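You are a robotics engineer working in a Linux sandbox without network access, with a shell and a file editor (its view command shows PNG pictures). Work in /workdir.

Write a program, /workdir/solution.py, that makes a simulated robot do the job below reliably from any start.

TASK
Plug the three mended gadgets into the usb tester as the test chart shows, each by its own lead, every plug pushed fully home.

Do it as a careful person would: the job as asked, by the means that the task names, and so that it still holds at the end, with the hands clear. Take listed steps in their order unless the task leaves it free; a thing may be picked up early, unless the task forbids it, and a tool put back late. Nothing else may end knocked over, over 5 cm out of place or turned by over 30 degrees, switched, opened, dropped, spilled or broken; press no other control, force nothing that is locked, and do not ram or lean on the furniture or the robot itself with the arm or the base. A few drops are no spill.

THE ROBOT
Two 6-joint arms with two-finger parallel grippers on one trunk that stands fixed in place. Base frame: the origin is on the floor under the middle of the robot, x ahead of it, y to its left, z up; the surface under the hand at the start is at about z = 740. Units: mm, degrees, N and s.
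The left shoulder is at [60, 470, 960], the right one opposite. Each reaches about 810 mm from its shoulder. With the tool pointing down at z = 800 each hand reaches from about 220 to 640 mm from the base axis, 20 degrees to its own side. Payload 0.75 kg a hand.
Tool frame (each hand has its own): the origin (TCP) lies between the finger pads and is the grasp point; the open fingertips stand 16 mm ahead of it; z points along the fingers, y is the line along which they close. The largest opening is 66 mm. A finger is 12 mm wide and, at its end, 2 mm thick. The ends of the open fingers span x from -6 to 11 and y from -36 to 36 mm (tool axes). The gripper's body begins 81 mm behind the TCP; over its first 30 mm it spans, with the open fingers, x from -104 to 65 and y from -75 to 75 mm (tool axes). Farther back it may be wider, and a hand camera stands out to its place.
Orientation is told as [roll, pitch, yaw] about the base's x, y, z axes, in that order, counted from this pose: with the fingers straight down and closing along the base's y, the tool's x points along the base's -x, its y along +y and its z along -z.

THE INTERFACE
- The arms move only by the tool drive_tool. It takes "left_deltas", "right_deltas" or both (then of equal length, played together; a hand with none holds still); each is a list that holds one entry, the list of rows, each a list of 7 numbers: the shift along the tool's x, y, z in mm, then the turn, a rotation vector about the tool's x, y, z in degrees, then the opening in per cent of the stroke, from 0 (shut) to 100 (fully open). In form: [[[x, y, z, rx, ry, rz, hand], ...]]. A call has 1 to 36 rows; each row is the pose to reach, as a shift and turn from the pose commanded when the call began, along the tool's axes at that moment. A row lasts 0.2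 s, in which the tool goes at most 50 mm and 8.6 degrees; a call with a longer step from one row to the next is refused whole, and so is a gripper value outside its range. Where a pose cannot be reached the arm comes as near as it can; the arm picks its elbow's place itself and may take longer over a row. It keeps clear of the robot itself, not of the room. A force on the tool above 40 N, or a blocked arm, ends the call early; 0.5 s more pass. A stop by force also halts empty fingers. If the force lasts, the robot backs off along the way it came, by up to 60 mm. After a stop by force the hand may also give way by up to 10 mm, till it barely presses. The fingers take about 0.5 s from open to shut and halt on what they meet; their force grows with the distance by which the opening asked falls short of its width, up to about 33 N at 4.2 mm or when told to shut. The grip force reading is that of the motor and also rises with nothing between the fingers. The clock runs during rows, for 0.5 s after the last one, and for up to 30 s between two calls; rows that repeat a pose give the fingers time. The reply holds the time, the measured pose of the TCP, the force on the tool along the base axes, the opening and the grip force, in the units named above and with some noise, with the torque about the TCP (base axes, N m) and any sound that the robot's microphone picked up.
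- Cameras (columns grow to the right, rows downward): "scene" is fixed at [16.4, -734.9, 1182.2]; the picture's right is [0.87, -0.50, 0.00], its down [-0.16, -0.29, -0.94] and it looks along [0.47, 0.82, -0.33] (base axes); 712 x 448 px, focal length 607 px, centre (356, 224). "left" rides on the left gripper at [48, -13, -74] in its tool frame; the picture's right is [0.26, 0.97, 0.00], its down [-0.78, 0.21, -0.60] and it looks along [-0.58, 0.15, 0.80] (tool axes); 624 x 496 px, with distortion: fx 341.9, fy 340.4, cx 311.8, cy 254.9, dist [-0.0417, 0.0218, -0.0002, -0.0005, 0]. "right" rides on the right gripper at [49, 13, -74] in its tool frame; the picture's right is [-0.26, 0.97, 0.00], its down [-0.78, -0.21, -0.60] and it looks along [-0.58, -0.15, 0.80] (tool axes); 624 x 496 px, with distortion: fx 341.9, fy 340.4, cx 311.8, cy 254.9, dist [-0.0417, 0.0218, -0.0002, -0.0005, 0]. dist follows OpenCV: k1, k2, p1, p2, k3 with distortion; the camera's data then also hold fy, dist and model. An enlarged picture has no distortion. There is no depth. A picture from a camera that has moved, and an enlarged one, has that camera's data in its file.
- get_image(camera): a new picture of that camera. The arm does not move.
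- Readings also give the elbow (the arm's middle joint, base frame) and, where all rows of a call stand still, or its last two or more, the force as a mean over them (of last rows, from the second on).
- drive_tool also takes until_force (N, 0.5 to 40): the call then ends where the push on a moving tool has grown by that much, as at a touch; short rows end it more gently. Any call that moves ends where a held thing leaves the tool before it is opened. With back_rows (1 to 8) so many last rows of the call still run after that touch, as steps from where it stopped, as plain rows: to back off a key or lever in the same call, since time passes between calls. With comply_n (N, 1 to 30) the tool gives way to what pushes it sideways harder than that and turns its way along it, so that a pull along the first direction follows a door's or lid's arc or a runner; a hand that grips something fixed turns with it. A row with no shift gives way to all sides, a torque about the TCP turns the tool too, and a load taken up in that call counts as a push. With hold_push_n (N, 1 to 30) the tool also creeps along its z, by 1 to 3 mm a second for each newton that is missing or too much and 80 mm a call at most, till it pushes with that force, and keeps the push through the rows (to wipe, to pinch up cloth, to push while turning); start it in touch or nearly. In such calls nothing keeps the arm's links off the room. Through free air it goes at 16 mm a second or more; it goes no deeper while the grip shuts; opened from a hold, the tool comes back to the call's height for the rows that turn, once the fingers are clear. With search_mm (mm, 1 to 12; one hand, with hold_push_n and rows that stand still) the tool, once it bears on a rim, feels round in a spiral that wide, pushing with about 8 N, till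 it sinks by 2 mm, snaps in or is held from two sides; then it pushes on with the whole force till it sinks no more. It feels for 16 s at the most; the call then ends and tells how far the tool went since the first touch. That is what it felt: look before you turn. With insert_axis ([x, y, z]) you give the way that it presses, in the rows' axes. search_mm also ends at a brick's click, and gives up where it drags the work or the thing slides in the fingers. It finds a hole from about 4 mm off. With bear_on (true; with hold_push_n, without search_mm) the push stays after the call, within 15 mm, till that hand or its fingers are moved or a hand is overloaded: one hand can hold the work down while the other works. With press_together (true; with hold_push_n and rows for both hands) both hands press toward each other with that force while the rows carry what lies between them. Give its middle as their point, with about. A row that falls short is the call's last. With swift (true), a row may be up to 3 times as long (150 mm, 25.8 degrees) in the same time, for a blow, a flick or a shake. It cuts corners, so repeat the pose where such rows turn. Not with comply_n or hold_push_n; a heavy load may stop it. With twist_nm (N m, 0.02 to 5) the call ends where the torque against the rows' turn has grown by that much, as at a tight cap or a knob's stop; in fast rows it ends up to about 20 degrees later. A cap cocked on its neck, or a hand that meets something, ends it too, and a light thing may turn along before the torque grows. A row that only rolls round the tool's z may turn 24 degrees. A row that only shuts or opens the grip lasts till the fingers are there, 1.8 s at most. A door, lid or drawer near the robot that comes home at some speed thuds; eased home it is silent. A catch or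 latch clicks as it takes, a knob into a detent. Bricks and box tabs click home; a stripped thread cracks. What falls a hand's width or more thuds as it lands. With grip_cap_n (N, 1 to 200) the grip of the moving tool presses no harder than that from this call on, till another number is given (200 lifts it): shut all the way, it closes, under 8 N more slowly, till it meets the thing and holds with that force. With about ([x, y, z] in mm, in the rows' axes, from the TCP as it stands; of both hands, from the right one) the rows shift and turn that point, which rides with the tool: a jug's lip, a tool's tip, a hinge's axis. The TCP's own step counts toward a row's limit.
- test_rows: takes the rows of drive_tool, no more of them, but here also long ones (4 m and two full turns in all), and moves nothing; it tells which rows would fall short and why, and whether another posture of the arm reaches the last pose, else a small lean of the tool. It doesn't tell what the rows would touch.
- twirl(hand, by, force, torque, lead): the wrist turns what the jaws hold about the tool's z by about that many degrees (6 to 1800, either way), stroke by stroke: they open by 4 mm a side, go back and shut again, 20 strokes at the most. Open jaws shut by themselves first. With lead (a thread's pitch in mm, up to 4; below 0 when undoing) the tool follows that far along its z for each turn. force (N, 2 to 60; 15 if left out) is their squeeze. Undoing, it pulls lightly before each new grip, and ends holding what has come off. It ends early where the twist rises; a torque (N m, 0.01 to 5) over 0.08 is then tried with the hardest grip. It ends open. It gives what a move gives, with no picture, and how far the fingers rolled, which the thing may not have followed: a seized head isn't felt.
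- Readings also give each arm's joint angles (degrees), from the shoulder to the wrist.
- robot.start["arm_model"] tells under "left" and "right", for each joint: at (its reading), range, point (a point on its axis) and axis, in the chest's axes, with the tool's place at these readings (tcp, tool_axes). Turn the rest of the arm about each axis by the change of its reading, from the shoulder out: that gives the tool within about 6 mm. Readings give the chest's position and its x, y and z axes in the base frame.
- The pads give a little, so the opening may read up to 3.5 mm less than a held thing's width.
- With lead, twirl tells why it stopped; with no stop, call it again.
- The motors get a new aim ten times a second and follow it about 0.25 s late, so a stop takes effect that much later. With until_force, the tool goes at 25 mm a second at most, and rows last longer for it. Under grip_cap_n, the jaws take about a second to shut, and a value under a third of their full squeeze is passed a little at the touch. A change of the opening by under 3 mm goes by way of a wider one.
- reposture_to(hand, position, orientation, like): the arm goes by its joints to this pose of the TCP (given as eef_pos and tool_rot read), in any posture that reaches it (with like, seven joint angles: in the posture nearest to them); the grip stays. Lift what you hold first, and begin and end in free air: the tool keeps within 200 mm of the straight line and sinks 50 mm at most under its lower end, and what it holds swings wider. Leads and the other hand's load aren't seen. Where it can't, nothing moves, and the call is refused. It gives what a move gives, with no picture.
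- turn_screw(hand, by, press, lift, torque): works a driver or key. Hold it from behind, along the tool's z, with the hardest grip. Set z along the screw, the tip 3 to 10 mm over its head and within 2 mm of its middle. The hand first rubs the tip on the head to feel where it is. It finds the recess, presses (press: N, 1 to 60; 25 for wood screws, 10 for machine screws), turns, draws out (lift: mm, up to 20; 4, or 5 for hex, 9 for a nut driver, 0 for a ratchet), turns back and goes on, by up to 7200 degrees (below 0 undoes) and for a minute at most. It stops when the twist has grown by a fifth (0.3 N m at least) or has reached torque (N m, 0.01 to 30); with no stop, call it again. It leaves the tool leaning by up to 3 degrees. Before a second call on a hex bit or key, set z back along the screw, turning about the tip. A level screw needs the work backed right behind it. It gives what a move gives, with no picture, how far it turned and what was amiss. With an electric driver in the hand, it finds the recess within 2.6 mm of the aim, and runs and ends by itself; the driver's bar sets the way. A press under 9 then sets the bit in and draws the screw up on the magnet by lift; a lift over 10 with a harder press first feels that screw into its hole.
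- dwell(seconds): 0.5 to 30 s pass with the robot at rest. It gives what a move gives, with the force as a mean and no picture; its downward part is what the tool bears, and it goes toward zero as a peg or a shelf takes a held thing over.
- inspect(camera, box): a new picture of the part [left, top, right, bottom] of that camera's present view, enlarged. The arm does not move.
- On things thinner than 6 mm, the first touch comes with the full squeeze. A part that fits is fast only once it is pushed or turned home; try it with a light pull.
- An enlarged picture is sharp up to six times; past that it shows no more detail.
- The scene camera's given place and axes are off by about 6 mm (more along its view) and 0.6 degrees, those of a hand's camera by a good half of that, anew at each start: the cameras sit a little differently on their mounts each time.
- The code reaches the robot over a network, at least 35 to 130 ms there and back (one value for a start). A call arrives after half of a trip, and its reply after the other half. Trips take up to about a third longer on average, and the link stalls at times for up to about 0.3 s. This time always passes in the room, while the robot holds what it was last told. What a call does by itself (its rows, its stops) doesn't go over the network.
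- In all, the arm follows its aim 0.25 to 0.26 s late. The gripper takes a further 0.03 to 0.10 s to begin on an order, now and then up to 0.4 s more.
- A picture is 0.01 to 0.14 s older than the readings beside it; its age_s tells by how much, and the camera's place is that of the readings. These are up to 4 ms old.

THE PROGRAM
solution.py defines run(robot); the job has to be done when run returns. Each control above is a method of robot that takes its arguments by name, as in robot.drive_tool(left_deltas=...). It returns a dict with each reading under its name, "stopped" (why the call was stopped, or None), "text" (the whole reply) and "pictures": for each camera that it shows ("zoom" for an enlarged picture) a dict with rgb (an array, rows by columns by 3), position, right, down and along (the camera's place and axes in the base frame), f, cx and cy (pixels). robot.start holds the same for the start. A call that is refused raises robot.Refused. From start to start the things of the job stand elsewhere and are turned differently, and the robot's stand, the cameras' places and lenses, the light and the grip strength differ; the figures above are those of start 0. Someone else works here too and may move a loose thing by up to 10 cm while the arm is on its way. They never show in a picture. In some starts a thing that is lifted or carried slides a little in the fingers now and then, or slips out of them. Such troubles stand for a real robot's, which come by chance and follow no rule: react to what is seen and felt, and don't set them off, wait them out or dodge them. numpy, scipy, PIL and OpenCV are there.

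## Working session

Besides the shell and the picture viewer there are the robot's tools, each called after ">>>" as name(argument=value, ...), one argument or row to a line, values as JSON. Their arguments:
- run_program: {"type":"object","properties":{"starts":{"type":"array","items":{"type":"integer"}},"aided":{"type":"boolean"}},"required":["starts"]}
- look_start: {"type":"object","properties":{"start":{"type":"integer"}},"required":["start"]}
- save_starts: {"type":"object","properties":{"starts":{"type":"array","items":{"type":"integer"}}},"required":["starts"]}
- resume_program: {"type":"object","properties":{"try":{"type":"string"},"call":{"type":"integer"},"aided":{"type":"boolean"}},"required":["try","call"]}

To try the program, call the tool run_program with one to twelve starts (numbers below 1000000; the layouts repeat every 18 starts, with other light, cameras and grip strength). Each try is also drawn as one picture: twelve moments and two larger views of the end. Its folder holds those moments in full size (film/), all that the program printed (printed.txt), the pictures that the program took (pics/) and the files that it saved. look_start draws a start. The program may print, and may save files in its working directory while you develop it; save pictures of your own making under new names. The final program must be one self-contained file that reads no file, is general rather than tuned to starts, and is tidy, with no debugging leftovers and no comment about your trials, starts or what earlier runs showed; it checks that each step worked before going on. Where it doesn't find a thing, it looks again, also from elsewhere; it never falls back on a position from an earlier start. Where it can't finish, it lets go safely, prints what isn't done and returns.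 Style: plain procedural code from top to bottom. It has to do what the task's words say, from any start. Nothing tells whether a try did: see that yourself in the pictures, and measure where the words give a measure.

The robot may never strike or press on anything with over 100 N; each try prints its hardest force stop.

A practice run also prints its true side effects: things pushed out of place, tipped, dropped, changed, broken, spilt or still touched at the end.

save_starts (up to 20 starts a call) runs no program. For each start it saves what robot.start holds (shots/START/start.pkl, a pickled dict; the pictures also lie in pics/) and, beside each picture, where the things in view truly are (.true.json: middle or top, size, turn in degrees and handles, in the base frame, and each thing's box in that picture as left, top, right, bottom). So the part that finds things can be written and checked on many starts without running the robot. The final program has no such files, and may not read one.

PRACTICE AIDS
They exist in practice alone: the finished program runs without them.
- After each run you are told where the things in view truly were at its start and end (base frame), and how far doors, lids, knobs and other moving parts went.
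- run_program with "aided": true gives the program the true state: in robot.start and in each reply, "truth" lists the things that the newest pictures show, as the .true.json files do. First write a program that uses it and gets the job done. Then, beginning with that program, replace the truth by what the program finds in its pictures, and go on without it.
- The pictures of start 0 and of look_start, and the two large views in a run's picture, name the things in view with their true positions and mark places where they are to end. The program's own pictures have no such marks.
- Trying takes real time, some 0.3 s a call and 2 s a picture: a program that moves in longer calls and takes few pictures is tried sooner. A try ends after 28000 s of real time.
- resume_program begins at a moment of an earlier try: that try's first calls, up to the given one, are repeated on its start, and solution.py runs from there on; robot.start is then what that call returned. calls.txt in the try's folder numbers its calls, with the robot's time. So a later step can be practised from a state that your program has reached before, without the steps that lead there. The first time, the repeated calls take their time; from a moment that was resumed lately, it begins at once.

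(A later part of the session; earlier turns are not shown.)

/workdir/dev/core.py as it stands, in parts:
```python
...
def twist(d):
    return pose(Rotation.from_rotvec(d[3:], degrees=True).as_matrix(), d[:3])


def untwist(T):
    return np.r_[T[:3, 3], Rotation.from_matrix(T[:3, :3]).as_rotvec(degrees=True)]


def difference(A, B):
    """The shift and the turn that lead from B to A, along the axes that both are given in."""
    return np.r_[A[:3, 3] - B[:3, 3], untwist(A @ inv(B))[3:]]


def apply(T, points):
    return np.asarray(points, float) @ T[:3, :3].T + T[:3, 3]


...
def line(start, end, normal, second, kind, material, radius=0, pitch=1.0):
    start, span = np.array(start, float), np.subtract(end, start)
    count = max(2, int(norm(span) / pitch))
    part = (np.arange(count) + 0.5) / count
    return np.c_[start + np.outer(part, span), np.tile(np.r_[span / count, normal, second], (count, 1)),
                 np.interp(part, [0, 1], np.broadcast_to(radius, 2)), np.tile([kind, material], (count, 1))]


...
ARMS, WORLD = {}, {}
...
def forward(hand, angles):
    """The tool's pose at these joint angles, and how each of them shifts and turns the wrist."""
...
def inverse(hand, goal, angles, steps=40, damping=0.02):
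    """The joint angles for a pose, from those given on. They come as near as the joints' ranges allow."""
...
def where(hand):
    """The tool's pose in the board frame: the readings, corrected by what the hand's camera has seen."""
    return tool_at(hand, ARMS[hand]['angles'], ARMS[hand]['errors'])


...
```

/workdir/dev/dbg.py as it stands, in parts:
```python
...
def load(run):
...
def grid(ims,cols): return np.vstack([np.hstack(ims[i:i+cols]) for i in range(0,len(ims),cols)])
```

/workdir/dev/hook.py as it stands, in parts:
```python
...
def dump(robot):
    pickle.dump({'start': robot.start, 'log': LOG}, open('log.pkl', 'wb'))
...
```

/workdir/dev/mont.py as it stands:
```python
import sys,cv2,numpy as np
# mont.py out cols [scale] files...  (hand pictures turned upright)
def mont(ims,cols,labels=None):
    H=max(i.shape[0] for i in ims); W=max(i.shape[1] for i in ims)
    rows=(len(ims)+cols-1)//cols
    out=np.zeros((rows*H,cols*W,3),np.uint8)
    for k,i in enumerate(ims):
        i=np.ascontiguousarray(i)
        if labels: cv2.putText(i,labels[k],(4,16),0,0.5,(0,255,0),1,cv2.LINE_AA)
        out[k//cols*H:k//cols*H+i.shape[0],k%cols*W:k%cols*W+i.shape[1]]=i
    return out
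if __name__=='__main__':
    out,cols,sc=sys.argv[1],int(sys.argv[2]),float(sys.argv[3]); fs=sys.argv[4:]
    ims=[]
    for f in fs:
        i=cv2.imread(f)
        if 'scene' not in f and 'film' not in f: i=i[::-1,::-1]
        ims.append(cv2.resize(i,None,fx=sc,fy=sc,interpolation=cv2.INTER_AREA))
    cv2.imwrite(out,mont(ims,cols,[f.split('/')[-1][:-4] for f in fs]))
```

```bash
cd /workdir && cp dev/clean_2.py solution.py; for s in 130 131 132 133 134 135; do echo == $s; grep -E "TURNED|RECHECK|TROUBLE|TEXT" runs/024_start$s/log.txt | cut -c1-110 | sed 's/ False / /; s/tilt.*//'; done
```

```text
== 130
[28] TROUBLE the socket's mouth isn't to be seen
[56] TROUBLE the socket's mouth isn't to be seen
[98] TURNED zapper -6.4 None
[134] TURNED port B -6.2 None
[171] TURNED battery 7.4 None
[211] TURNED port C 7.4 None
[254] TURNED night light -6.8 None
[293] TURNED port A 8.6 None
[298] RECHECK night light -2.9 truth [ 39. 229.  33.] -3 
[301] RECHECK port A 7.0 truth [ 40. 113.  34.] 7 
[315] RECHECK port A 4.4 truth [ 39. 112.  34.] 5 
[331] RECHECK port A 8.0 truth [ 39. 111.  35.] 8 
[331] TROUBLE the plug still sits 8 degrees askew
[333] RECHECK port B -4.6 truth [40. 63. 34.] -4 
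[348] RECHECK port B 4.5 truth [40. 60. 35.] 4 
[363] RECHECK port B 5.9 truth [40. 60. 35.] 4 
[363] TROUBLE the plug still sits 6 degrees askew
[365] RECHECK port C 3.7 truth [40.  9. 34.] 3 
[380] RECHECK port C 4.2 truth [40.  9. 34.] 4 
[395] RECHECK port C 5.3 truth [40.  8. 34.] 5 
[395] TROUBLE the plug still sits 5 degrees askew
[397] RECHECK zapper -0.1 truth [  40. -104.   34.] 0 
[399] RECHECK battery 0.9 truth [  38. -226.   33.] 0 
== 131
[37] TURNED zapper 6.9 None
[87] TURNED port B 6.9 None
[132] TURNED battery -7.4 None
[173] TURNED port C -6.6 None
[205] TURNED night light 6.8 None
[258] TURNED port A 8.3 None
[262] RECHECK night light 1.2 truth [ 38. 228.  33.] 1 
[264] RECHECK port A 8.6 truth [ 39. 111.  34.] 9 
[275] RECHECK port A -0.3 truth [ 39. 114.  34.] 0 
[278] RECHECK port B 1.1 truth [39. 62. 34.] 0 
[280] RECHECK port C -1.2 truth [39. 10. 34.] -1 
[282] RECHECK zapper 0.7 truth [  40. -105.   34.] 1 
[284] RECHECK battery -4.9 truth [  37. -225.   33.] -5 
[296] RECHECK battery -0.8 truth [  37. -227.   33.] -1 
== 132
[36] TURNED zapper -6.5 None
[73] TURNED port B -7.5 None
[107] TURNED battery 7.6 None
[145] TURNED port C 8.7 None
[182] TURNED night light 9.4 None
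[226] TURNED port A -8.5 None
[230] RECHECK night light 2.7 truth [ 37. 226.  33.] 3 
[232] RECHECK port A -5.3 truth [ 39. 115.  34.] -5 
[247] RECHECK port A 1.0 truth [ 39. 113.  34.] 2 
[249] RECHECK port B -6.5 truth [39. 64. 34.] -5 
[263] RECHECK port B 0.5 truth [39. 61. 33.] 1 
[266] RECHECK port C 1.4 truth [40. 10. 34.] 2 
[268] RECHECK zapper -0.5 truth [  40. -104.   34.] 0 
[270] RECHECK battery 1.2 truth [  40. -226.   33.] 1 
== 133
[35] TURNED zapper -8.2 None
[70] TURNED port B -9.1 None
[101] TURNED battery -6.1 None
[138] TURNED port C 8.4 None
[169] TURNED night light -6.6 None
[204] TURNED port A 6.2 None
[208] RECHECK night light -2.2 truth [ 40. 228.  34.] -3 
[210] RECHECK port A 5.3 truth [ 40. 112.  34.] 5 
[223] RECHECK port A -0.6 truth [ 40. 114.  34.] -1 
[225] RECHECK port B -6.1 truth [40. 64. 34.] -5 
[239] RECHECK port B -0.6 truth [40. 62. 34.] 0 
[242] RECHECK port C 3.3 truth [41.  9. 34.] 3 
[254] RECHECK port C 0.8 truth [41. 10. 34.] 1 
[256] RECHECK zapper -0.9 truth [  40. -104.   34.] -1 
[258] RECHECK battery -4.7 truth [  38. -224.   33.] -5 
[271] RECHECK battery 0.5 truth [  38. -227.   33.] 0 
== 134
[37] TURNED zapper -9.8 None
[68] TURNED port B 6.3 None
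[101] TURNED battery 7.5 None
[140] TURNED port C -6.5 None
[176] TURNED night light 8.5 None
[213] TURNED port A 8.3 None
[217] RECHECK night light 2.9 truth [ 37. 226.  33.] 3 
[219] RECHECK port A 7.9 truth [ 39. 111.  34.] 7 
[235] RECHECK port A -0.5 truth [ 39. 113.  34.] 0 
[238] RECHECK port B False truth [40. 62. 34.] -2 
[241] RECHECK port C -1.1 truth [40.  9. 34.] -1 
[243] RECHECK zapper -1.0 truth [  40. -105.   34.] -1 
[245] RECHECK battery -0.4 truth [  39. -226.   33.] -1 
== 135
[35] TURNED zapper 6.9 None
[75] TURNED port B 6.9 None
[105] TURNED battery -8.1 None
[146] TURNED port C 8.3 None
[179] TURNED night light -8.0 None
[219] TURNED port A -8.3 None
[224] RECHECK night light -4.0 truth [ 41. 229.  33.] -5 
[237] RECHECK night light -0.7 truth [ 41. 228.  33.] -1 
[240] RECHECK port A -0.3 truth [ 41. 114.  34.] -1 
[242] RECHECK port B -0.1 truth [41. 63. 34.] 0 
[244] RECHECK port C 3.5 truth [40. 10. 34.] 2 
[256] RECHECK port C 4.3 truth [40.  9. 34.] 4 
[270] RECHECK port C 4.9 truth [40.  9. 34.] 4 
[270] TROUBLE the plug still sits 5 degrees askew
[272] RECHECK zapper 0.3 truth [  40. -105.   34.] 0 
[274] RECHECK battery -6.2 truth [  36. -224.   33.] -7 
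[286] RECHECK battery 0.4 truth [  36. -227.   33.] 0 
```

```bash
cd /workdir && sed -n 1,75p runs/024_start130/log.txt | grep -vE "saw|down" | cut -c1-200
```

```text
[5]   look right 0.59 313 jump 6.4
[5]   mount right 0.740518 [-2.2   5.24 -2.84]
[7]   look right 0.58 270 jump 1.0
[7]   mount right 0.9141607 [-2.19  5.28 -2.75]
[9]   look right 0.6 240 jump 1.1
[9] DIRECT black zapper right -30.0 399.94 363.27
[12]   look right 0.61 175 jump 4.2
[12]   close 0.7 [ -36.14 -187.04    5.84   -0.26    0.15  -90.2 ] truth [ -36. -187.    6.] -90 tilt 90 [752.0, 764.0] bias [ 0.45  1.27 -1.13  0.26  0.1   0.09]
[15]   look right 0.58 168 jump 0.6
[16]   held 11.0 0.22 slip [-0.7  -0.49 -0.12  0.14 -0.88 -0.02]
[18]   look right 0.6 188 jump 3.9
[21]   look right 0.51 166 jump 0.7
[22]   held 10.9 0.27 slip [ 0.14 -0.   -0.07  0.51  0.13  0.14]
[22]   reach 367.03 True [ 34.71  24.19 116.95 -48.22  20.94  86.29] [ -5.32   0.66  14.2   -0.74 -29.25   0.24] [ 0.17 -0.18  0.6  -2.33  1.33 -4.94 -7.03  3.52  1.41  0.43  0.19 -0.  ]
[22]   standoff zapper mouth [-0.43 -0.21 -0.02] 0.35 bias [-0.44  2.75  0.91  0.46  0.14  0.34] step 0
[24]   look right 0.54 171 jump 0.1
[25]   held 10.9 0.26 slip [-0.22  0.05  0.16  0.26  0.17  0.08]
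[25]   reach 367.28 True [ 34.87  24.28 116.9  -48.88  21.26  87.06] [ -5.14   0.68  14.02  -1.03 -29.42   0.31] [ 0.18 -0.18  0.6  -2.33  1.32 -4.94 -6.99  3.47  1.42  0.43  0.19 -0.06]
[25]   standoff zapper mouth [-0.44 -0.03 -0.03] 0.43 bias [0.36 1.96 1.06 0.41 0.2  0.21] step 1
[27]   look right 0.54 172 jump 0.1
[28]   held 10.9 0.28 slip [-0.03  0.01  0.02  0.15 -0.    0.08]
[28]   reach 367.69 True [ 34.94  24.36 116.76 -48.8   21.51  87.03] [ -5.11   0.72  14.    -1.21 -29.42   0.31] [ 0.18 -0.18  0.6  -2.33  1.32 -4.94 -6.9   3.5   1.38  0.42  0.21 -0.07]
[28]   standoff zapper mouth [-0.44 -0.19 -0.02] 0.33 bias [ 0.44  2.95  0.92  0.57 -0.37  0.15] step 2
[28] TROUBLE the socket's mouth isn't to be seen
[33]   look right 0.48 164 jump 0.1
[33]   in socket zapper 0.16 [-7.7  -2.13 -0.01 -0.01  0.06  5.88]
[35]   look right 0.57 225 jump 1.1
[37]   look right 0.59 258 jump 0.3
[37] DIRECT black zapper right -30.0 306.46 363.27
[40]   look right 0.62 203 jump 1.5
[40]   close 0.82 [ -40.3  -109.71    5.78    0.1     0.74   -6.37] truth [ -40. -110.    6.] -7 tilt 88 [752.0, 765.0] bias [-0.14  1.24 -0.62  0.33  0.1   0.05]
[43]   look right 0.61 157 jump 0.0
[44]   held 10.9 0.25 slip [ 0.97 -0.42 -0.48 -0.09  0.97  0.15]
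[46]   look right 0.56 189 jump 0.9
[49]   look right 0.5 165 jump 0.7
[50]   held 10.9 0.26 slip [ 0.39 -0.08 -0.2  -0.08 -0.14  0.13]
[50]   reach 360.99 True [ 34.96  23.83 118.38 -54.51  19.72  93.26] [ -6.22   0.49  14.52   0.2  -30.83  -0.38] [ 0.2  -0.16  0.49 -2.37  1.4  -4.9  -6.53  3.74  1.65  0.4   0.12 -0.06]
[50]   standoff zapper mouth [-0.27 -0.11 -0.02] 0.51 bias [ 0.71  3.09  0.41  0.54 -0.33  0.18] step 0
[52]   look right 0.54 172 jump 0.2
[53]   held 10.9 0.27 slip [ 0.03 -0.01 -0.01 -0.08 -0.03 -0.01]
[53]   reach 360.9 True [ 34.93  23.83 118.38 -54.44  19.61  93.2 ] [ -6.24   0.48  14.54   0.29 -30.79  -0.42] [ 0.2  -0.16  0.5  -2.37  1.4  -4.9  -6.46  3.88  1.6   0.41  0.11 -0.06]
[53]   standoff zapper mouth [-0.25 -0.2  -0.02] 0.52 bias [ 0.87  2.35  0.91  0.5  -0.16  0.28] step 1
[55]   look right 0.54 172 jump 0.3
[56]   held 10.9 0.26 slip [-0.05  0.01  0.03 -0.04  0.05  0.01]
[56]   reach 360.75 True [ 34.9   23.78 118.43 -54.46  19.58  93.24] [ -6.21   0.46  14.5    0.33 -30.84  -0.45] [ 0.2  -0.16  0.49 -2.37  1.4  -4.9  -6.57  3.71  1.78  0.41  0.15 -0.08]
[56]   standoff zapper mouth [-0.14 -0.11 -0.  ] 0.36 bias [-0.83  3.03  0.34  0.53 -0.39  0.21] step 2
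[56] TROUBLE the socket's mouth isn't to be seen
[61]   look right 0.5 169 jump 0.2
[61]   in socket zapper 0.0 False
[63]   look right 0.57 257 jump 1.2
[63] DIRECT black zapper right -30.0 305.68 363.27
[66]   look right 0.63 204 jump 1.2
[66]   close 0.81 [ -40.88 -109.31    5.77   -0.01    0.59   -6.05] truth [ -41. -110.    6.] -7 tilt 88 [752.0, 765.0] bias [-0.4   1.33 -0.63  0.38  0.1  -0.01]
[69]   look right 0.63 153 jump 0.3
[70]   held 11.2 0.24 slip [-0.83 -0.44  0.38 -0.07  0.07 -1.1 ]
[72]   look right 0.57 185 jump 0.8
[75]   look right 0.51 164 jump 0.5
[76]   held 11.2 0.26 slip [-0.38 -0.06  0.31  0.33  0.3   0.26]
[76]   reach 363.19 True [ 34.59  24.23 117.83 -52.8   19.44  90.12] [ -4.37   0.49  12.98  -0.31 -30.37   0.99] [ 0.2  -0.16  0.47 -2.39  1.35 -4.89 -6.38  4.23  1.83  0.46  0.11 -0.04]
[76]   standoff zapper mouth [-0.31 -0.18 -0.03] 0.59 bias [-0.87  1.84 -0.22  0.41 -0.27  0.27] step 0
```

```bash
cd /workdir && grep -E "standoff zapper" runs/024_start130/log.txt | cut -c1-70; Z=$(ls runs/024_start130/pics/*zoom.png | head -12); echo $Z | sed 's/runs.024_start130.pics.//g'; python3 dev/mont.py v/z130.png 3 0.85 $(echo $Z | cut -d' ' -f2,3,4,6,7,8,10,11,12)
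```

```text
[22]   standoff zapper mouth [-0.43 -0.21 -0.02] 0.35 bias [-0.44  2.7
[25]   standoff zapper mouth [-0.44 -0.03 -0.03] 0.43 bias [0.36 1.96 
[28]   standoff zapper mouth [-0.44 -0.19 -0.02] 0.33 bias [ 0.44  2.9
[50]   standoff zapper mouth [-0.27 -0.11 -0.02] 0.51 bias [ 0.71  3.0
[53]   standoff zapper mouth [-0.25 -0.2  -0.02] 0.52 bias [ 0.87  2.3
[56]   standoff zapper mouth [-0.14 -0.11 -0.  ] 0.36 bias [-0.83  3.0
[76]   standoff zapper mouth [-0.31 -0.18 -0.03] 0.59 bias [-0.87  1.8
[79]   standoff zapper mouth [-0.34 -0.04 -0.03] 0.58 bias [ 0.24  1.8
[84]   standoff zapper mouth [-0.24 -0.12 -0.04] 0.64 bias [ 0.54  1.7
020_zoom.png 028_zoom.png 032_zoom.png 036_zoom.png 056_zoom.png 064_zoom.png 068_zoom.png 072_zoom.png 089_zoom.png 096_zoom.png 100_zoom.png 106_zoom.png
```

View /workdir/v/z130.png

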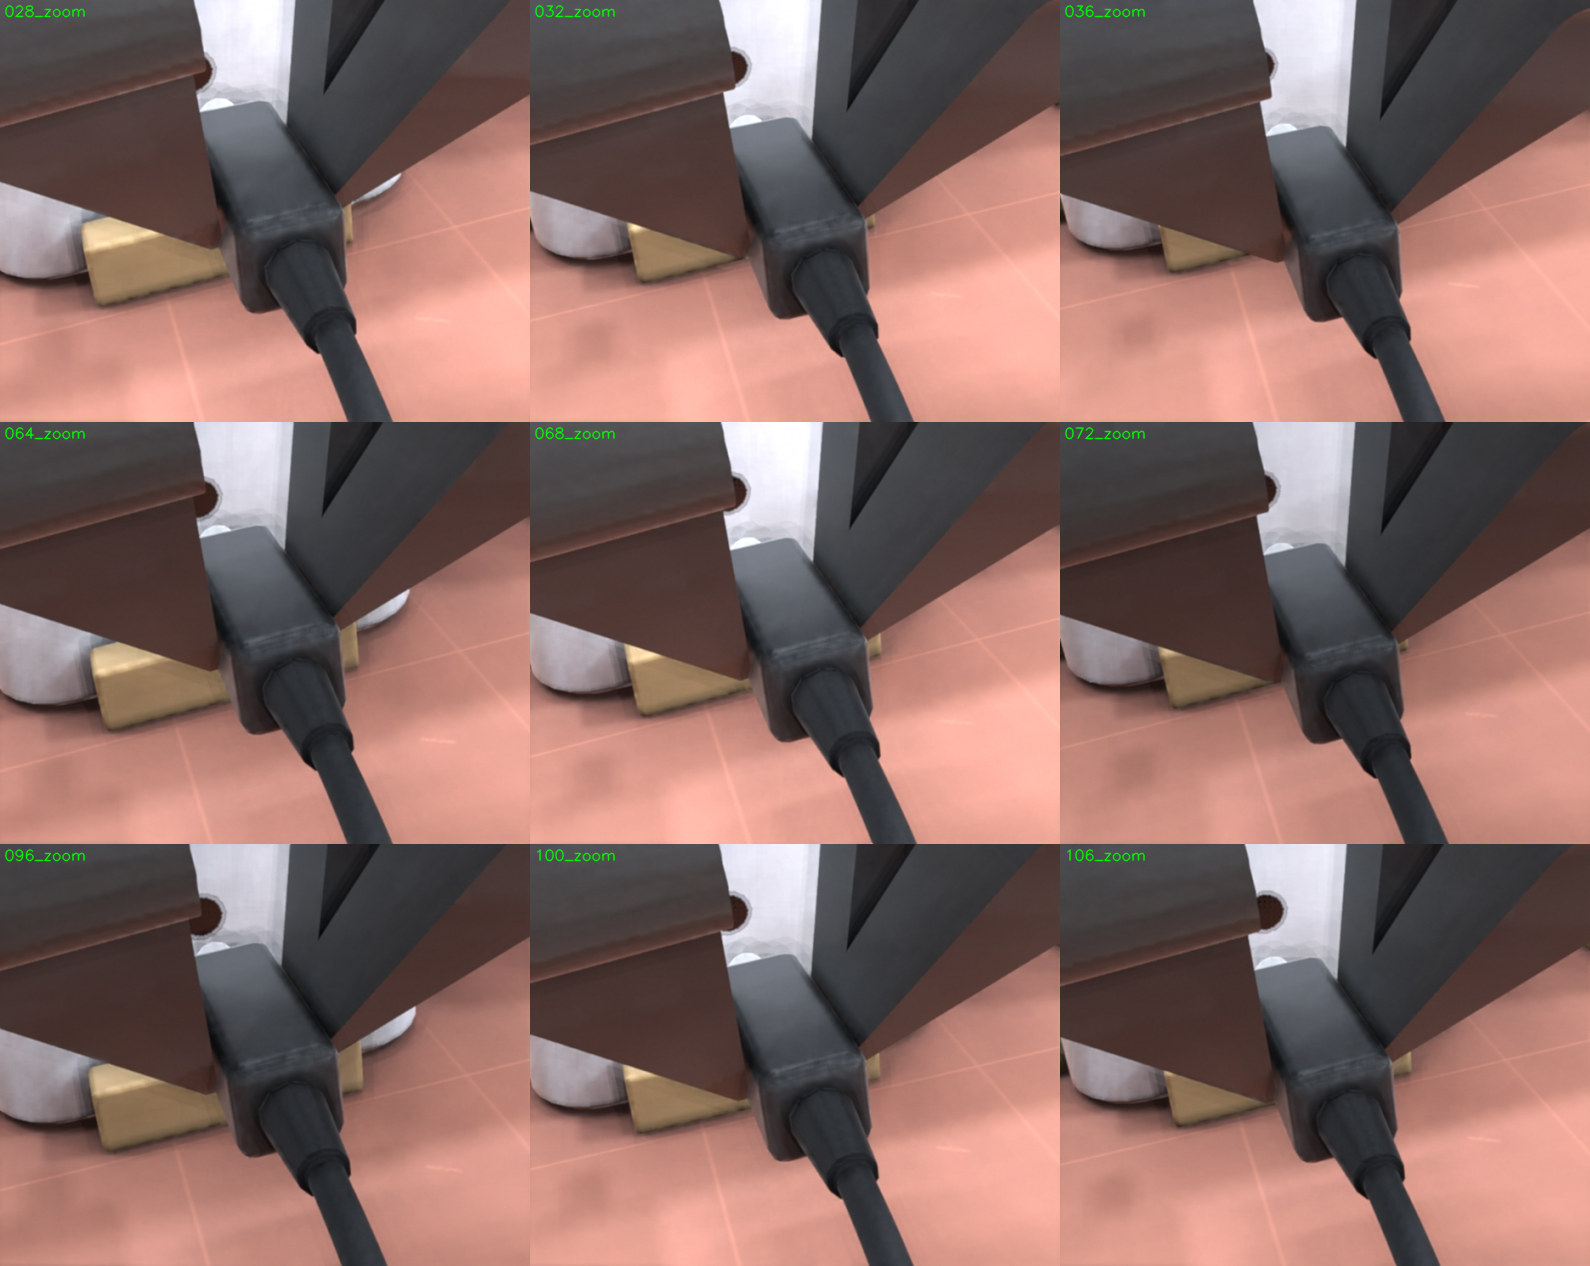

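```bash
cd /workdir && grep -E "DIRECT" runs/024_start130/log.txt | tail -6; awk -F'[][]' '$2>=299 && $2<=365' runs/024_start130/log.txt | grep -v "look " | cut -c1-150; echo; grep -E "DIRECT" runs/024_start135/log.txt | tail -6;  awk -F'[][]' '$2>=244 && $2<=270' runs/024_start135/log.txt | grep -v "look " | cut -c1-150
```

```text
[63] DIRECT black zapper right -30.0 305.68 363.27
[103] DIRECT black port B right -30.0 526.71 480.14
[138] DIRECT orange battery right -20.0 319.81 342.32
[179] DIRECT orange port C right -30.0 424.59 440.11
[226] DIRECT white night light left -30.0 570.24 510.25
[261] DIRECT white port A right -30.0 415.94 522.34
[301]   in socket port A 0.78 [-0.39 -2.62  0.11  0.03 -0.35  6.97]
[301] RECHECK port A False 7.0 truth [ 40. 113.  34.] 7 tilt 89 [780.0, 792.0]
[303]   down [ 1.26 -6.16 -4.27 -1.32 -0.11  0.  ]
[304]   down [-0.22 -1.68 -0.69 -0.18 -0.14  0.24]
[305]   push [ 63.51 113.38  33.69] 0.0 snap 5
[306]   more [ 63.49 113.31  33.74] -1.1 6
[307]   more [ 63.46 113.3   33.67] -0.5 6
[308]   more [ 63.54 113.24  33.61] 1.4 9
[309]   more [ 63.62 113.32  33.57] 3.3 12
[310]   more [ 63.71 113.26  33.44] 5.9 16
[315]   in socket port A 0.77 [-1.36 -3.57  0.1   0.01 -0.42  4.38]
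[315] RECHECK port A False 4.4 truth [ 39. 112.  34.] 5 tilt 88 [780.0, 793.0]
[317]   down [ 0.97 -5.7  -3.33 -1.03 -0.15  0.17]
[318]   down [-0.18 -3.2  -3.19 -0.7   0.28 -0.52]
[319]   down [-1.01 -0.1  -0.55 -0.28  0.27  0.33]
[320]   push [ 62.6  111.79  33.7 ] 0.0 snap 6
[321]   more [ 62.69 111.85  33.59] -4.0 3
[322]   more [ 62.72 111.86  33.56] 0.8 10
[323]   more [ 62.71 111.85  33.62] 2.6 12
[324]   more [ 62.78 111.88  33.47] 3.4 14
[325]   more [ 62.77 111.99  33.54] 3.5 14
[326]   more [ 62.85 111.97  33.5 ] 5.0 16
[331]   in socket port A 0.78 [-0.51 -4.67  0.08  0.06  0.    7.96]
[331] RECHECK port A False 8.0 truth [ 39. 111.  35.] 8 tilt 86 [780.0, 794.0]
[331] TROUBLE the plug still sits 8 degrees askew
[333]   in socket port B 0.52 [-1.19  0.37 -0.03 -0.02 -0.   -4.58]
[333] RECHECK port B False -4.6 truth [40. 63. 34.] -4 tilt 91 [780.0, 791.0]
[335]   down [-0.7  -6.41 -0.36 -1.08  0.34  0.27]
[336]   down [ 1.29 -1.19 -3.88 -0.33 -0.3  -0.07]
[337]   down [-0.73 -1.54  0.45  0.03 -0.24 -0.07]
[338]   push [62.76 61.3  33.48] 0.0 snap 5
[339]   more [62.76 61.25 33.56] -2.3 5
[340]   more [62.71 61.12 33.45] -0.6 7
[341]   more [62.88 61.26 33.39] 1.5 10
[342]   more [62.88 61.26 33.39] 2.8 12
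[343]   more [62.92 61.28 33.26] 5.5 15
[348]   in socket port B 0.51 [-0.29 -2.49 -0.    0.21  0.18  4.47]
[348] RECHECK port B False 4.5 truth [40. 60. 35.] 4 tilt 88 [780.0, 793.0]
[350]   down [ 0.13 -5.77 -1.95 -0.9  -0.15 -0.1 ]
[351]   down [-2.   -5.1  -3.02 -0.93  0.37  0.04]
[352]   down [ 1.19  0.46  0.84  0.25 -0.2  -0.17]
[353]   push [63.66 60.66 33.45] 0.0 snap 5
[354]   more [63.75 60.71 33.34] -2.4 5
[355]   more [63.75 60.71 33.34] -0.0 8
[356]   more [63.71 60.7  33.27] 2.6 11
[357]   more [63.87 60.73 33.29] 4.0 13
[358]   more [63.95 60.72 33.26] 5.3 14
[363]   in socket port B 0.5 [ 2.46 -3.02 -1.19  0.61 -5.88  5.86]
[363] RECHECK port B False 5.9 truth [40. 60. 35.] 4 tilt 88 [780.0, 793.0]
[363] TROUBLE the plug still sits 6 degrees askew
[365]   in socket port C 0.88 [-1.42 -1.66  0.15  0.27 -0.27  3.71]
[365] RECHECK port C False 3.7 truth [40.  9. 34.] 3 tilt 91 [780.0, 791.0]

[10] DIRECT black zapper right -30.0 388.09 351.12
[40] DIRECT black port B right -30.0 521.95 474.01
[79] DIRECT orange battery right -40.0 349.27 262.27
[113] DIRECT orange port C right -30.0 428.68 432.39
[151] DIRECT white night light left -30.0 548.35 482.9
[186] DIRECT white port A right -30.0 412.17 517.56
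[244]   in socket port C 0.85 [-0.02 -0.39 -1.44  0.48 -5.74  3.49]
[244] RECHECK port C False 3.5 truth [40. 10. 34.] 2 tilt 90 [780.0, 791.0]
[246]   down [-0.51 -4.51 -2.64 -0.93 -0.25  0.12]
[247]   down [ 0.13 -1.32 -1.05 -0.42  0.04  0.18]
[248]   push [63.89 10.26 33.46] 0.0 snap 5
[249]   more [64.01 10.21 33.38] -1.5 5
[250]   more [64.01 10.21 33.38] 0.3 7
[251]   more [64.02  9.97 33.08] 4.2 12
[256]   in socket port C 0.88 [-1.46 -0.96  0.12  0.22 -0.25  4.35]
[256] RECHECK port C False 4.3 truth [40.  9. 34.] 4 tilt 90 [780.0, 792.0]
[258]   down [ 0.1  -4.62 -3.23 -1.01 -0.15  0.22]
[259]   down [-0.09 -2.07 -1.13 -0.13 -0.08  0.1 ]
[260]   push [62.5   9.9  33.68] 0.0 snap 5
[261]   more [62.55  9.86 33.61] -1.5 5
[262]   more [62.53  9.92 33.55] -0.7 6
[263]   more [62.61  9.89 33.48] 0.0 7
[264]   more [62.68  9.97 33.36] 3.0 10
[265]   more [62.7  10.02 33.38] 4.5 12
[270]   in socket port C 0.87 [-0.8  -1.43  0.12  0.25  0.1   4.86]
[270] RECHECK port C False 4.9 truth [40.  9. 34.] 4 tilt 89 [780.0, 792.0]
[270] TROUBLE the plug still sits 5 degrees askew
```

```bash
cd /workdir && cat > dev/z3.py <<'EOF'
import sys,pickle,numpy as np
sys.path.insert(0,'dev'); import core as C
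np.set_printoptions(suppress=True,precision=1,linewidth=200)
def W(st,h):
    C.ARMS.clear(); C.ARMS.update(st['arms']); C.WORLD.clear(); C.WORLD.update(st['world']); return C.where(h)
for run in sys.argv[1:]:
    L=pickle.load(open(f'runs/{run}/log.pkl','rb'))['log']; print(run)
    for n in range(2,len(L)-2):
        name,kw,r,st=L[n]
        if name!='drive_tool': continue
        h=list(kw)[0].split('_')[0]
        if L[n-1][3]['arms'][h]['opening']==0 and st['arms'][h]['opening']>0:
            T=[W(L[k][3],h) for k in (n-1,n,n+1,n+2)]
            if T[1][2,3]<35: continue
            a=st['arms'][h]['angles']
            print(n,h[0],'y %5.0f'%T[1][1,3],'relax',C.difference(T[1],T[0])[[0,1,2,5]],'open',C.difference(T[2],T[1])[[0,1,2,5]],'retreat y %.1f'%C.difference(T[3],T[2])[1],'j4,5',a[3:5].round(), 'F',np.round(L[n-1][2][h+'_contact_force']))
EOF
python3 dev/z3.py 024_start130 024_start135 024_start133
```

```text
024_start130
98 r y  -104 relax [0.3 0.1 0.3 0.4] open [ 0.2 -2.  -0.2 -0.5] retreat y -2.1 j4,5 [-47.  26.] F [ 2.  4. -2.]
134 r y    64 relax [ 0.   0.1 -0.1  0.1] open [ 0.9 -1.7  0.2 -0. ] retreat y -3.9 j4,5 [-33.  45.] F [ 3.  4. -3.]
171 r y  -227 relax [-0.4 -0.2  0.  -0. ] open [-0.6  0.2 -0.3  0. ] retreat y -0.8 j4,5 [-1. 23.] F [ 4.  1. -4.]
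211 r y     8 relax [-0.2 -0.1  0.   0.3] open [-0.1 -2.3 -0.5 -0.3] retreat y -4.4 j4,5 [-39.  29.] F [ 4.  5. -3.]
254 l y   229 relax [-0.1  0.1  0.1  0.1] open [-2.4  1.6 -2.5  0.1] retreat y 1.4 j4,5 [-31.  37.] F [ 7. -7. -2.]
293 r y   113 relax [-0.3 -0.1  0.2  0.1] open [-0.2 -1.3 -0.1 -0.1] retreat y -3.3 j4,5 [-29.  42.] F [ 3.  4. -2.]
311 r y   113 relax [-0.2 -0.1  0.1  0.5] open [ 0.1 -1.7 -0.5 -0.3] retreat y -4.7 j4,5 [-31.  48.] F [ 4.  8. -0.]
327 r y   113 relax [-0.1 -0.  -0.1  0.5] open [ 0.5 -3.3 -1.4 -0.6] retreat y -4.0 j4,5 [-31.  47.] F [5. 9. 1.]
344 r y    61 relax [-0.1 -0.  -0.   0.5] open [-0.6 -2.7 -1.4 -0.5] retreat y -4.3 j4,5 [-35.  39.] F [ 6.  8. -0.]
359 r y    61 relax [-0.2 -0.1  0.1  0.4] open [-0.1 -2.  -0.1 -0.2] retreat y -5.7 j4,5 [-35.  39.] F [ 4.  4. -0.]
376 r y     9 relax [-0.2 -0.   0.2  0.6] open [-0.3 -1.8 -0.4 -0.3] retreat y -3.7 j4,5 [-39.  33.] F [ 5.  7. -2.]
391 r y     9 relax [-0.2 -0.2  0.2  0.5] open [-0.6 -1.7 -0.5 -0.2] retreat y -5.1 j4,5 [-40.  33.] F [ 6.  8. -2.]
024_start135
35 r y  -107 relax [-0.1 -0.2  0.1  0. ] open [-0.3 -1.3 -0.  -0.2] retreat y -2.5 j4,5 [-51.  18.] F [ 0.  2. -0.]
75 r y    60 relax [-0.3 -0.1  0.   0.2] open [ 1.1 -1.   0.2  0.1] retreat y -5.0 j4,5 [-33.  37.] F [ 2.  2. -1.]
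105 r y  -224 relax [ 0.   0.1 -0.1  0.2] open [0.4 0.5 0.2 0.2] retreat y -1.5 j4,5 [-111.   20.] F [ 3.  2. -5.]
146 r y     8 relax [-0.3 -0.1  0.1  0.2] open [ 0.4 -1.9  0.1  0.1] retreat y -3.6 j4,5 [-36.  30.] F [ 0.  2. -1.]
179 l y   229 relax [-0.   0.1 -0.   0.1] open [ 0.3 -0.5  0.1  0. ] retreat y 1.9 j4,5 [-30.  37.] F [ 5. -5. -1.]
219 r y   117 relax [-0.1 -0.1 -0.1  0.1] open [ 0.8 -1.7  0.4  0. ] retreat y -6.4 j4,5 [-29.  55.] F [-0.  0. -2.]
233 l y   228 relax [-0.2 -0.1  0.   0.1] open [ 0.4 -0.6  0.4 -0. ] retreat y 1.6 j4,5 [-36.  42.] F [ 3. -4. -0.]
252 r y     9 relax [-0.1  0.   0.1  0.3] open [ 1.6 -1.   0.8 -0.1] retreat y -1.7 j4,5 [-39.  33.] F [-1.  2.  0.]
266 r y     9 relax [-0.1 -0.1  0.1  0.1] open [ 0.8 -1.7  0.4  0. ] retreat y -1.4 j4,5 [-38.  34.] F [ 0.  3. -1.]
282 r y  -227 relax [-0.4  0.   0.3  0.1] open [ 0.3 -0.1  0.3  0.1] retreat y -1.5 j4,5 [-131.   18.] F [ 2.  2. -5.]
024_start133
35 r y  -102 relax [-0.3 -0.4 -0.1  0.2] open [-0.1  0.   0.  -0.1] retreat y -0.7 j4,5 [-40.  42.] F [-1. -2. -2.]
70 l y    64 relax [-0.1  0.1  0.   0. ] open [-0.8 -0.3 -0.2  0.1] retreat y -0.4 j4,5 [-33.  48.] F [ 1. -3.  1.]
101 r y  -225 relax [-0.2 -0.1 -0.2  0.1] open [-0.3 -0.8 -0.2 -0.5] retreat y 0.4 j4,5 [-49.  27.] F [ 3.  0. -4.]
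138 r y     8 relax [-0.4 -0.3  0.3 -0.1] open [-0.1 -0.1 -0.  -0. ] retreat y -0.0 j4,5 [-32.  49.] F [-4. -5. -2.]
169 l y   229 relax [-0.1 -0.   0.1  0.1] open [-0.1 -0.   0.   0.1] retreat y -0.9 j4,5 [-37.  27.] F [ 2. -1. -2.]
204 l y   111 relax [0.  0.  0.  0.1] open [-0.6  1.1 -0.1  0.2] retreat y 1.2 j4,5 [-34.  52.] F [ 2. -1. -1.]
219 l y   114 relax [-0.1  0.1  0.1 -0.1] open [-0.7 -0.3 -0.4  0.1] retreat y -2.1 j4,5 [-35.  46.] F [ 1. -1.  1.]
235 l y    62 relax [-0.   0.1  0.1 -0. ] open [-0.5 -0.1 -0.3  0.1] retreat y -0.6 j4,5 [-40.  51.] F [ 1. -1.  1.]
250 r y    10 relax [-0.2  0.   0.1  0.1] open [-0.  -0.4 -0.1 -0.1] retreat y -1.5 j4,5 [-43.  49.] F [-2. -3. -1.]
267 r y  -226 relax [-0.3 -0.   0.2  0.1] open [-0.2 -1.3  0.3 -0.1] retreat y -0.3 j4,5 [-48.  22.] F [ 4.  0. -4.]
```

```bash
cd /workdir && ls runs/*/log.pkl | wc -l && cat > dev/z4.py <<'EOF'
import sys,glob,pickle,numpy as np
sys.path.insert(0,'dev'); import core as C
np.set_printoptions(suppress=True,precision=2,linewidth=200)
rows=[]
for f in sorted(glob.glob('runs/0[12]*/log.pkl')):
    if not any(k in f for k in ('013_','014_','016_','017_','024_')): continue
    D=pickle.load(open(f,'rb')); L=D['log']
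    for n in range(2,len(L)-1):
        name,kw,r,st=L[n]
        if name!='drive_tool' or r['stopped']: continue
        h=list(kw)[0].split('_')[0]; R=kw[h+'_deltas'][0]
        if len(R)<4 or np.abs(np.array(R[-1])-R[-3]).max()>1e-9: continue
        after=L[n+1][3]; C.ARMS.clear(); C.ARMS.update(after['arms'])
        if 'board' not in after['world']: continue
        C.WORLD.clear(); C.WORLD.update(after['world'])
        a=after['arms'][h]['angles']; cmd=C.inverse(h,after['arms'][h]['command'],a)
        if C.where(h)[0,3]>22 and after['arms'][h]['opening']==0: continue
        # last leg's direction of each joint
        C0=st['arms'][h]['command']; P=[C0]+[C0@C.twist(np.array(x[:6])) for x in R]
        k=max(0,len(P)-7); prev=C.inverse(h,P[k],a)
        T,S=C.forward(h,a)
        com=C.apply(T,[0,0,-130]); wr=C.apply(T,[0,0,-200])
        # d height / d joint of wrist and of the tool's middle
        hw=S[2]*57.3/1000; ht=np.cross(S[3:].T,com-wr)[:,2]/1000
        ax=-np.cross(S[3:].T,T[:3,0])[:,2]
        rows.append((f,h,cmd-a,cmd-prev,hw,ht,ax,after['arms'][h]['opening']==0,a))
pickle.dump(rows,open('dev/sag.pkl','wb')); print(len(rows))
EOF
python3 dev/z4.py && cat > dev/z5.py <<'EOF'
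import pickle,numpy as np
import matplotlib; matplotlib.use('Agg'); import matplotlib.pyplot as plt
rows=pickle.load(open('dev/sag.pkl','rb'))
fig,A=plt.subplots(2,6,figsize=(18,7))
for i,h in enumerate(('left','right')):
  R=[r for r in rows if r[1]==h]
  lag,d,hw,ht=(np.array([r[k] for r in R]) for k in (2,3,4,5))
  for j in range(6):
    x=hw[:,j]+ht[:,j] if j else np.array([r[8][0] for r in R])
    if j==5: x=np.array([r[6][5] for r in R])
    A[i,j].scatter(x,lag[:,j],c=np.clip(d[:,j],-.5,.5),cmap='coolwarm',s=6); A[i,j].set_title(f'{h} j{j+1}'); A[i,j].set_ylim(-2,2); A[i,j].grid()
plt.tight_layout(); plt.savefig('v/sag.png',dpi=85)
EOF
python3 dev/z5.py
```

```text
61
1298Traceback (most recent call last):
  File "/workdir/dev/z5.py", line 2, in <module>
    import matplotlib; matplotlib.use('Agg'); import matplotlib.pyplot as plt
    ^^^^^^^^^^^^^^^^^
ModuleNotFoundError: No module named 'matplotlib'
```

```bash
cd /workdir && cat > dev/z5.py <<'EOF'
import pickle,numpy as np,cv2
rows=pickle.load(open('dev/sag.pkl','rb'))
S=260; im=np.full((2*S+20,6*S,3),255,np.uint8)
for i,h in enumerate(('left','right')):
  R=[r for r in rows if r[1]==h]
  lag,d,hw,ht=(np.array([r[k] for r in R]) for k in (2,3,4,5))
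  for j in range(6):
    x=hw[:,j]+ht[:,j] if j else np.array([r[8][0] for r in R])
    if j==5: x=np.array([r[6][5] for r in R])
    lo,hi=x.min(),x.max()
    for y in (-2,-1,0,1,2): cv2.line(im,(j*S+5,int(i*S+S/2-y*S/4.4)+10),(j*S+S-5,int(i*S+S/2-y*S/4.4)+10),(200,200,200),1)
    for a,b,c in zip(x,lag[:,j],d[:,j]):
        col=(0,0,220) if c>.25 else (220,0,0) if c<-.25 else (0,170,0)
        cv2.circle(im,(int(j*S+10+(a-lo)/(hi-lo)*(S-20)),int(i*S+S/2-np.clip(b,-2.1,2.1)*S/4.4)+10),1,col,-1)
    cv2.putText(im,f'{h} j{j+1} {lo:.2f}..{hi:.2f}',(j*S+5,i*S+16),0,.45,(0,0,0))
cv2.imwrite('v/sag.png',im)
EOF
python3 dev/z5.py
```

```text
(no output)
```

View /workdir/v/sag.png

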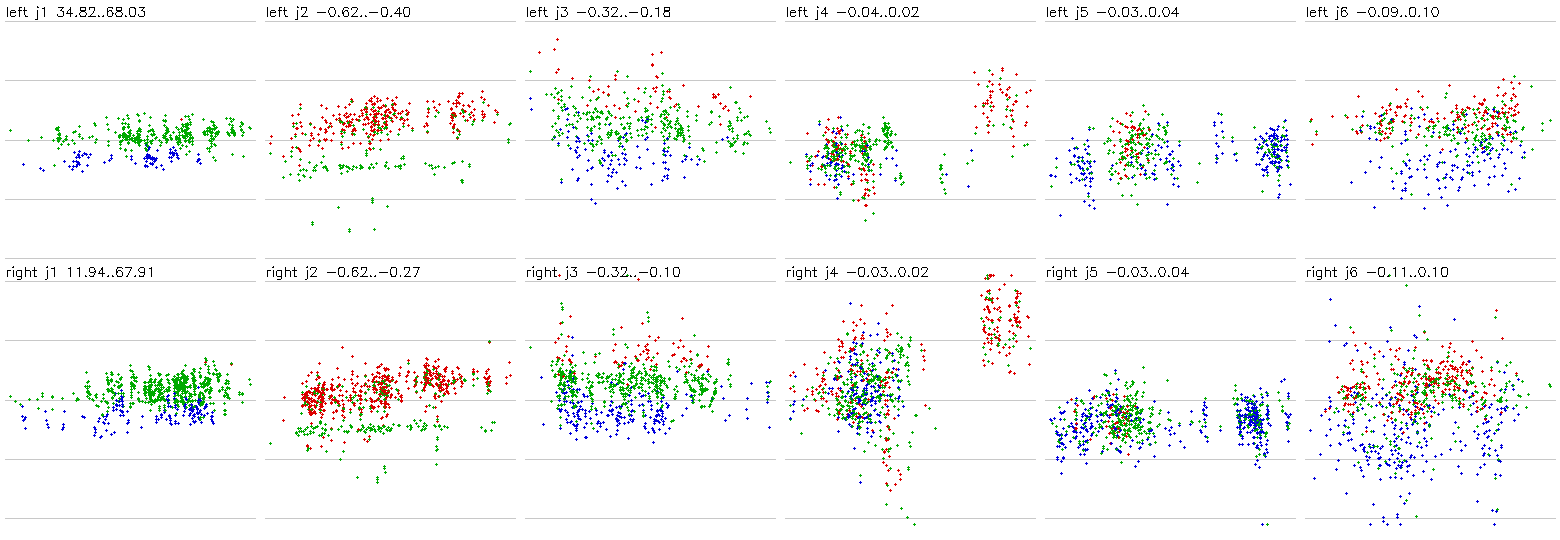

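```bash
cd /workdir && cat > dev/z6.py <<'EOF'
import sys,glob,pickle,numpy as np
sys.path.insert(0,'dev'); import core as C
np.set_printoptions(suppress=True,precision=1,linewidth=200,sign=' ',floatmode='fixed')
for f in sorted(glob.glob('runs/0[12]*/log.pkl')):
    if not any(k in f for k in ('013_','024_')): continue
    D=pickle.load(open(f,'rb')); L=D['log']; out={'left':[],'right':[]}
    for n in range(2,len(L)-1):
        name,kw,r,st=L[n]
        if name!='drive_tool' or r['stopped']: continue
        h=list(kw)[0].split('_')[0]; R=kw[h+'_deltas'][0]
        if len(R)<8 or np.abs(np.array(R[-1])-R[-3]).max()>1e-9: continue
        after=L[n+1][3]; C.ARMS.clear(); C.ARMS.update(after['arms'])
        if 'board' not in after['world']: continue
        C.WORLD.clear(); C.WORLD.update(after['world'])
        a=after['arms'][h]['angles']
        if C.where(h)[0,3]>22 and after['arms'][h]['opening']==0: continue
        C0=st['arms'][h]['command']; P=[C0]+[C0@C.twist(np.array(x[:6])) for x in R]
        cmd=C.inverse(h,P[-1],a); prev=C.inverse(h,P[len(P)-7],a)
        T=C.forward(h,a+C.SAG+C.FRICTION*np.clip((cmd-prev)/.2,-1,1))[0]
        out[h].append(C.difference(T,P[-1]))
    s=''
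    for h in out:
        if out[h]: o=np.array(out[h]); s+=f" | {h[0]} rot0 {np.array(D['start'][h+'_tool_rot'])} mean {o.mean(0)} sd {o.std(0)[[1,3]]}"
    print(f.split('/')[1][9:],s)
EOF
python3 dev/z6.py
```

```text
37  | l rot0 [ 1.1  0.8 -0.2] mean [-0.7  0.2  0.2  0.1  0.2  0.0] sd [ 1.0  0.2] | r rot0 [-1.0  0.8  0.2] mean [-0.7  1.4  0.2  0.3  0.2 -0.1] sd [ 1.0  0.1]
38  | l rot0 [ 1.0  0.8 -0.4] mean [ 0.2  1.2 -0.8  0.2  0.2  0.1] sd [ 1.7  0.3] | r rot0 [-0.7  0.7  0.0] mean [ 0.4 -1.8 -1.7 -0.5  0.0 -0.1] sd [ 1.4  0.3]
39  | l rot0 [ 0.9  0.9 -0.2] mean [-0.0  1.0 -0.4  0.1  0.1  0.1] sd [ 1.1  0.2] | r rot0 [-0.6  1.0  0.1] mean [ 1.2 -1.9 -0.7 -0.5 -0.0 -0.0] sd [ 1.4  0.3]
40  | l rot0 [ 1.2  0.6 -0.4] mean [-0.8  0.0  1.0 -0.3  0.2  0.1] sd [ 0.5  0.2] | r rot0 [ 0.1  1.1 -0.4] mean [ 0.9 -4.2 -4.6 -1.0 -0.0  0.0] sd [ 1.3  0.4]
41  | l rot0 [ 1.1  0.6 -0.3] mean [-2.7 -0.2 -0.9  0.0  0.6  0.1] sd [ 1.5  0.3] | r rot0 [-0.7  0.8 -0.1] mean [-0.3 -1.7 -0.8 -0.4  0.2 -0.0] sd [ 1.9  0.4]
42  | l rot0 [ 1.1  0.9 -0.2] mean [-0.2  0.4  0.3  0.2  0.2  0.0] sd [ 1.3  0.3] | r rot0 [-1.0  0.7  0.3] mean [-0.3  0.0  0.1 -0.0  0.2 -0.1] sd [ 1.2  0.4]
130  | l rot0 [ 1.2  0.6 -0.4] mean [-0.3 -0.5  0.5 -0.2  0.2  0.3] sd [ 0.5  0.1] | r rot0 [-0.2  1.1  0.1] mean [ 0.3 -3.5 -0.9 -0.7  0.0 -0.1] sd [ 2.1  0.4]
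131  | l rot0 [ 1.1  0.8 -0.3] mean [-0.1  0.5  1.2 -0.1  0.0  0.2] sd [ 0.9  0.2] | r rot0 [-0.4  1.0  0.0] mean [ 0.5 -2.4 -0.9 -0.5  0.0 -0.1] sd [ 1.6  0.3]
132  | l rot0 [ 1.1  0.8 -0.3] mean [-0.9  1.1 -0.1  0.2  0.1  0.1] sd [ 1.1  0.4] | r rot0 [-1.0  0.7  0.3] mean [-1.5 -0.8 -1.3 -0.2  0.4  0.0] sd [ 1.4  0.4]
133  | l rot0 [ 1.0  0.8 -0.3] mean [-1.0  0.4 -0.4  0.0  0.2  0.0] sd [ 0.7  0.3] | r rot0 [-0.7  0.9  0.2] mean [-0.8 -1.6 -2.5 -0.6  0.3 -0.0] sd [ 1.3  0.4]
134  | l rot0 [ 1.1  0.6 -0.2] mean [-1.3  0.3 -2.0  0.1  0.4  0.1] sd [ 1.0  0.3] | r rot0 [-0.9  0.9  0.2] mean [-0.7 -0.6 -0.6 -0.1  0.2 -0.0] sd [ 1.7  0.4]
135  | l rot0 [ 1.3  0.8 -0.3] mean [-0.4  0.7  1.0  0.0  0.1  0.2] sd [ 0.5  0.0] | r rot0 [ 0.1  1.1  0.1] mean [ 0.7 -4.1 -3.5 -0.9 -0.2  0.1] sd [ 1.2  0.3]
```

```bash
cd /workdir && cat > dev/z7.py <<'EOF'
import sys,glob,pickle,numpy as np
sys.path.insert(0,'dev'); import core as C
from numpy.linalg import inv
np.set_printoptions(suppress=True,precision=2,linewidth=200,sign=' ',floatmode='fixed')
seqs=[]
for f in sorted(glob.glob('runs/0[12]*/log.pkl')):
    if not any(k in f for k in ('013_','024_','016_')): continue
    D=pickle.load(open(f,'rb')); L=D['log']; out={'left':[],'right':[]}
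    for n in range(2,len(L)-1):
        name,kw,r,st=L[n]
        if name!='drive_tool' or r['stopped']: continue
        h=list(kw)[0].split('_')[0]; R=np.array(kw[h+'_deltas'][0])
        rest=int((np.abs(R-R[-1]).max(1)<1e-9).sum())-1
        if len(R)-rest<4 or len(R)==36: continue
        after=L[n+1][3]; C.ARMS.clear(); C.ARMS.update(after['arms'])
        if 'board' not in after['world']: continue
        C.WORLD.clear(); C.WORLD.update(after['world'])
        a=after['arms'][h]['angles']; W=C.where(h); shut=after['arms'][h]['opening']==0
        if W[0,3]>22 and shut: continue
        C0=st['arms'][h]['command']; P=[C0]+[C0@C.twist(x[:6]) for x in R]
        k=len(P)-1-rest
        cmd=C.inverse(h,P[-1],a); prev=C.inverse(h,P[k-1],a)
        T=C.forward(h,a+C.SAG+C.FRICTION*np.clip((cmd-prev)/.04,-1,1))[0]
        kind='free' if rest<3 else 'face' if shut else 'down'
        out[h].append((kind,T,P[-1]))
    seqs+=out.values()
for g in (0,.2,.35,.5,.7,1):
    res={'face':[],'down':[],'free':[]}
    for s in seqs:
        E=np.eye(4)
        for kind,T,P in s:
            Q=E@P; res[kind].append(C.difference(T,Q))
            if kind=='free': E=Q@C.twist(g*C.untwist(inv(Q)@T))@inv(P)
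    print(g,*[f"{k} rms {np.sqrt((np.array(v)**2).mean(0))[:4]} y95 {np.percentile(abs(np.array(v)[:,1]),95):.1f} |" for k,v in res.items()])
EOF
python3 dev/z7.py
```

```text
0 face rms [ 1.98  1.95  2.09  0.49] y95 4.3 | down rms [ 2.41  3.05  2.90  0.66] y95 5.9 | free rms [ 2.19  2.18  2.34  0.60] y95 4.4 |
0.2 face rms [ 1.78  1.18  2.01  0.27] y95 2.3 | down rms [ 2.28  1.55  2.17  0.37] y95 2.8 | free rms [ 2.02  1.87  2.65  0.54] y95 3.7 |
0.35 face rms [ 1.73  1.18  1.64  0.22] y95 2.4 | down rms [ 2.21  1.48  1.86  0.33] y95 2.9 | free rms [ 2.08  1.97  2.87  0.57] y95 3.9 |
0.5 face rms [ 1.65  1.27  1.32  0.22] y95 2.4 | down rms [ 2.14  1.51  1.68  0.34] y95 3.1 | free rms [ 2.16  2.09  3.10  0.59] y95 4.1 |
0.7 face rms [ 1.52  1.44  1.19  0.25] y95 2.6 | down rms [ 2.09  1.63  1.79  0.39] y95 3.3 | free rms [ 2.29  2.29  3.43  0.63] y95 4.5 |
1 face rms [ 1.43  1.69  1.32  0.29] y95 2.9 | down rms [ 2.09  1.80  2.16  0.46] y95 3.3 | free rms [ 2.58  2.66  4.01  0.69] y95 5.3 |
```

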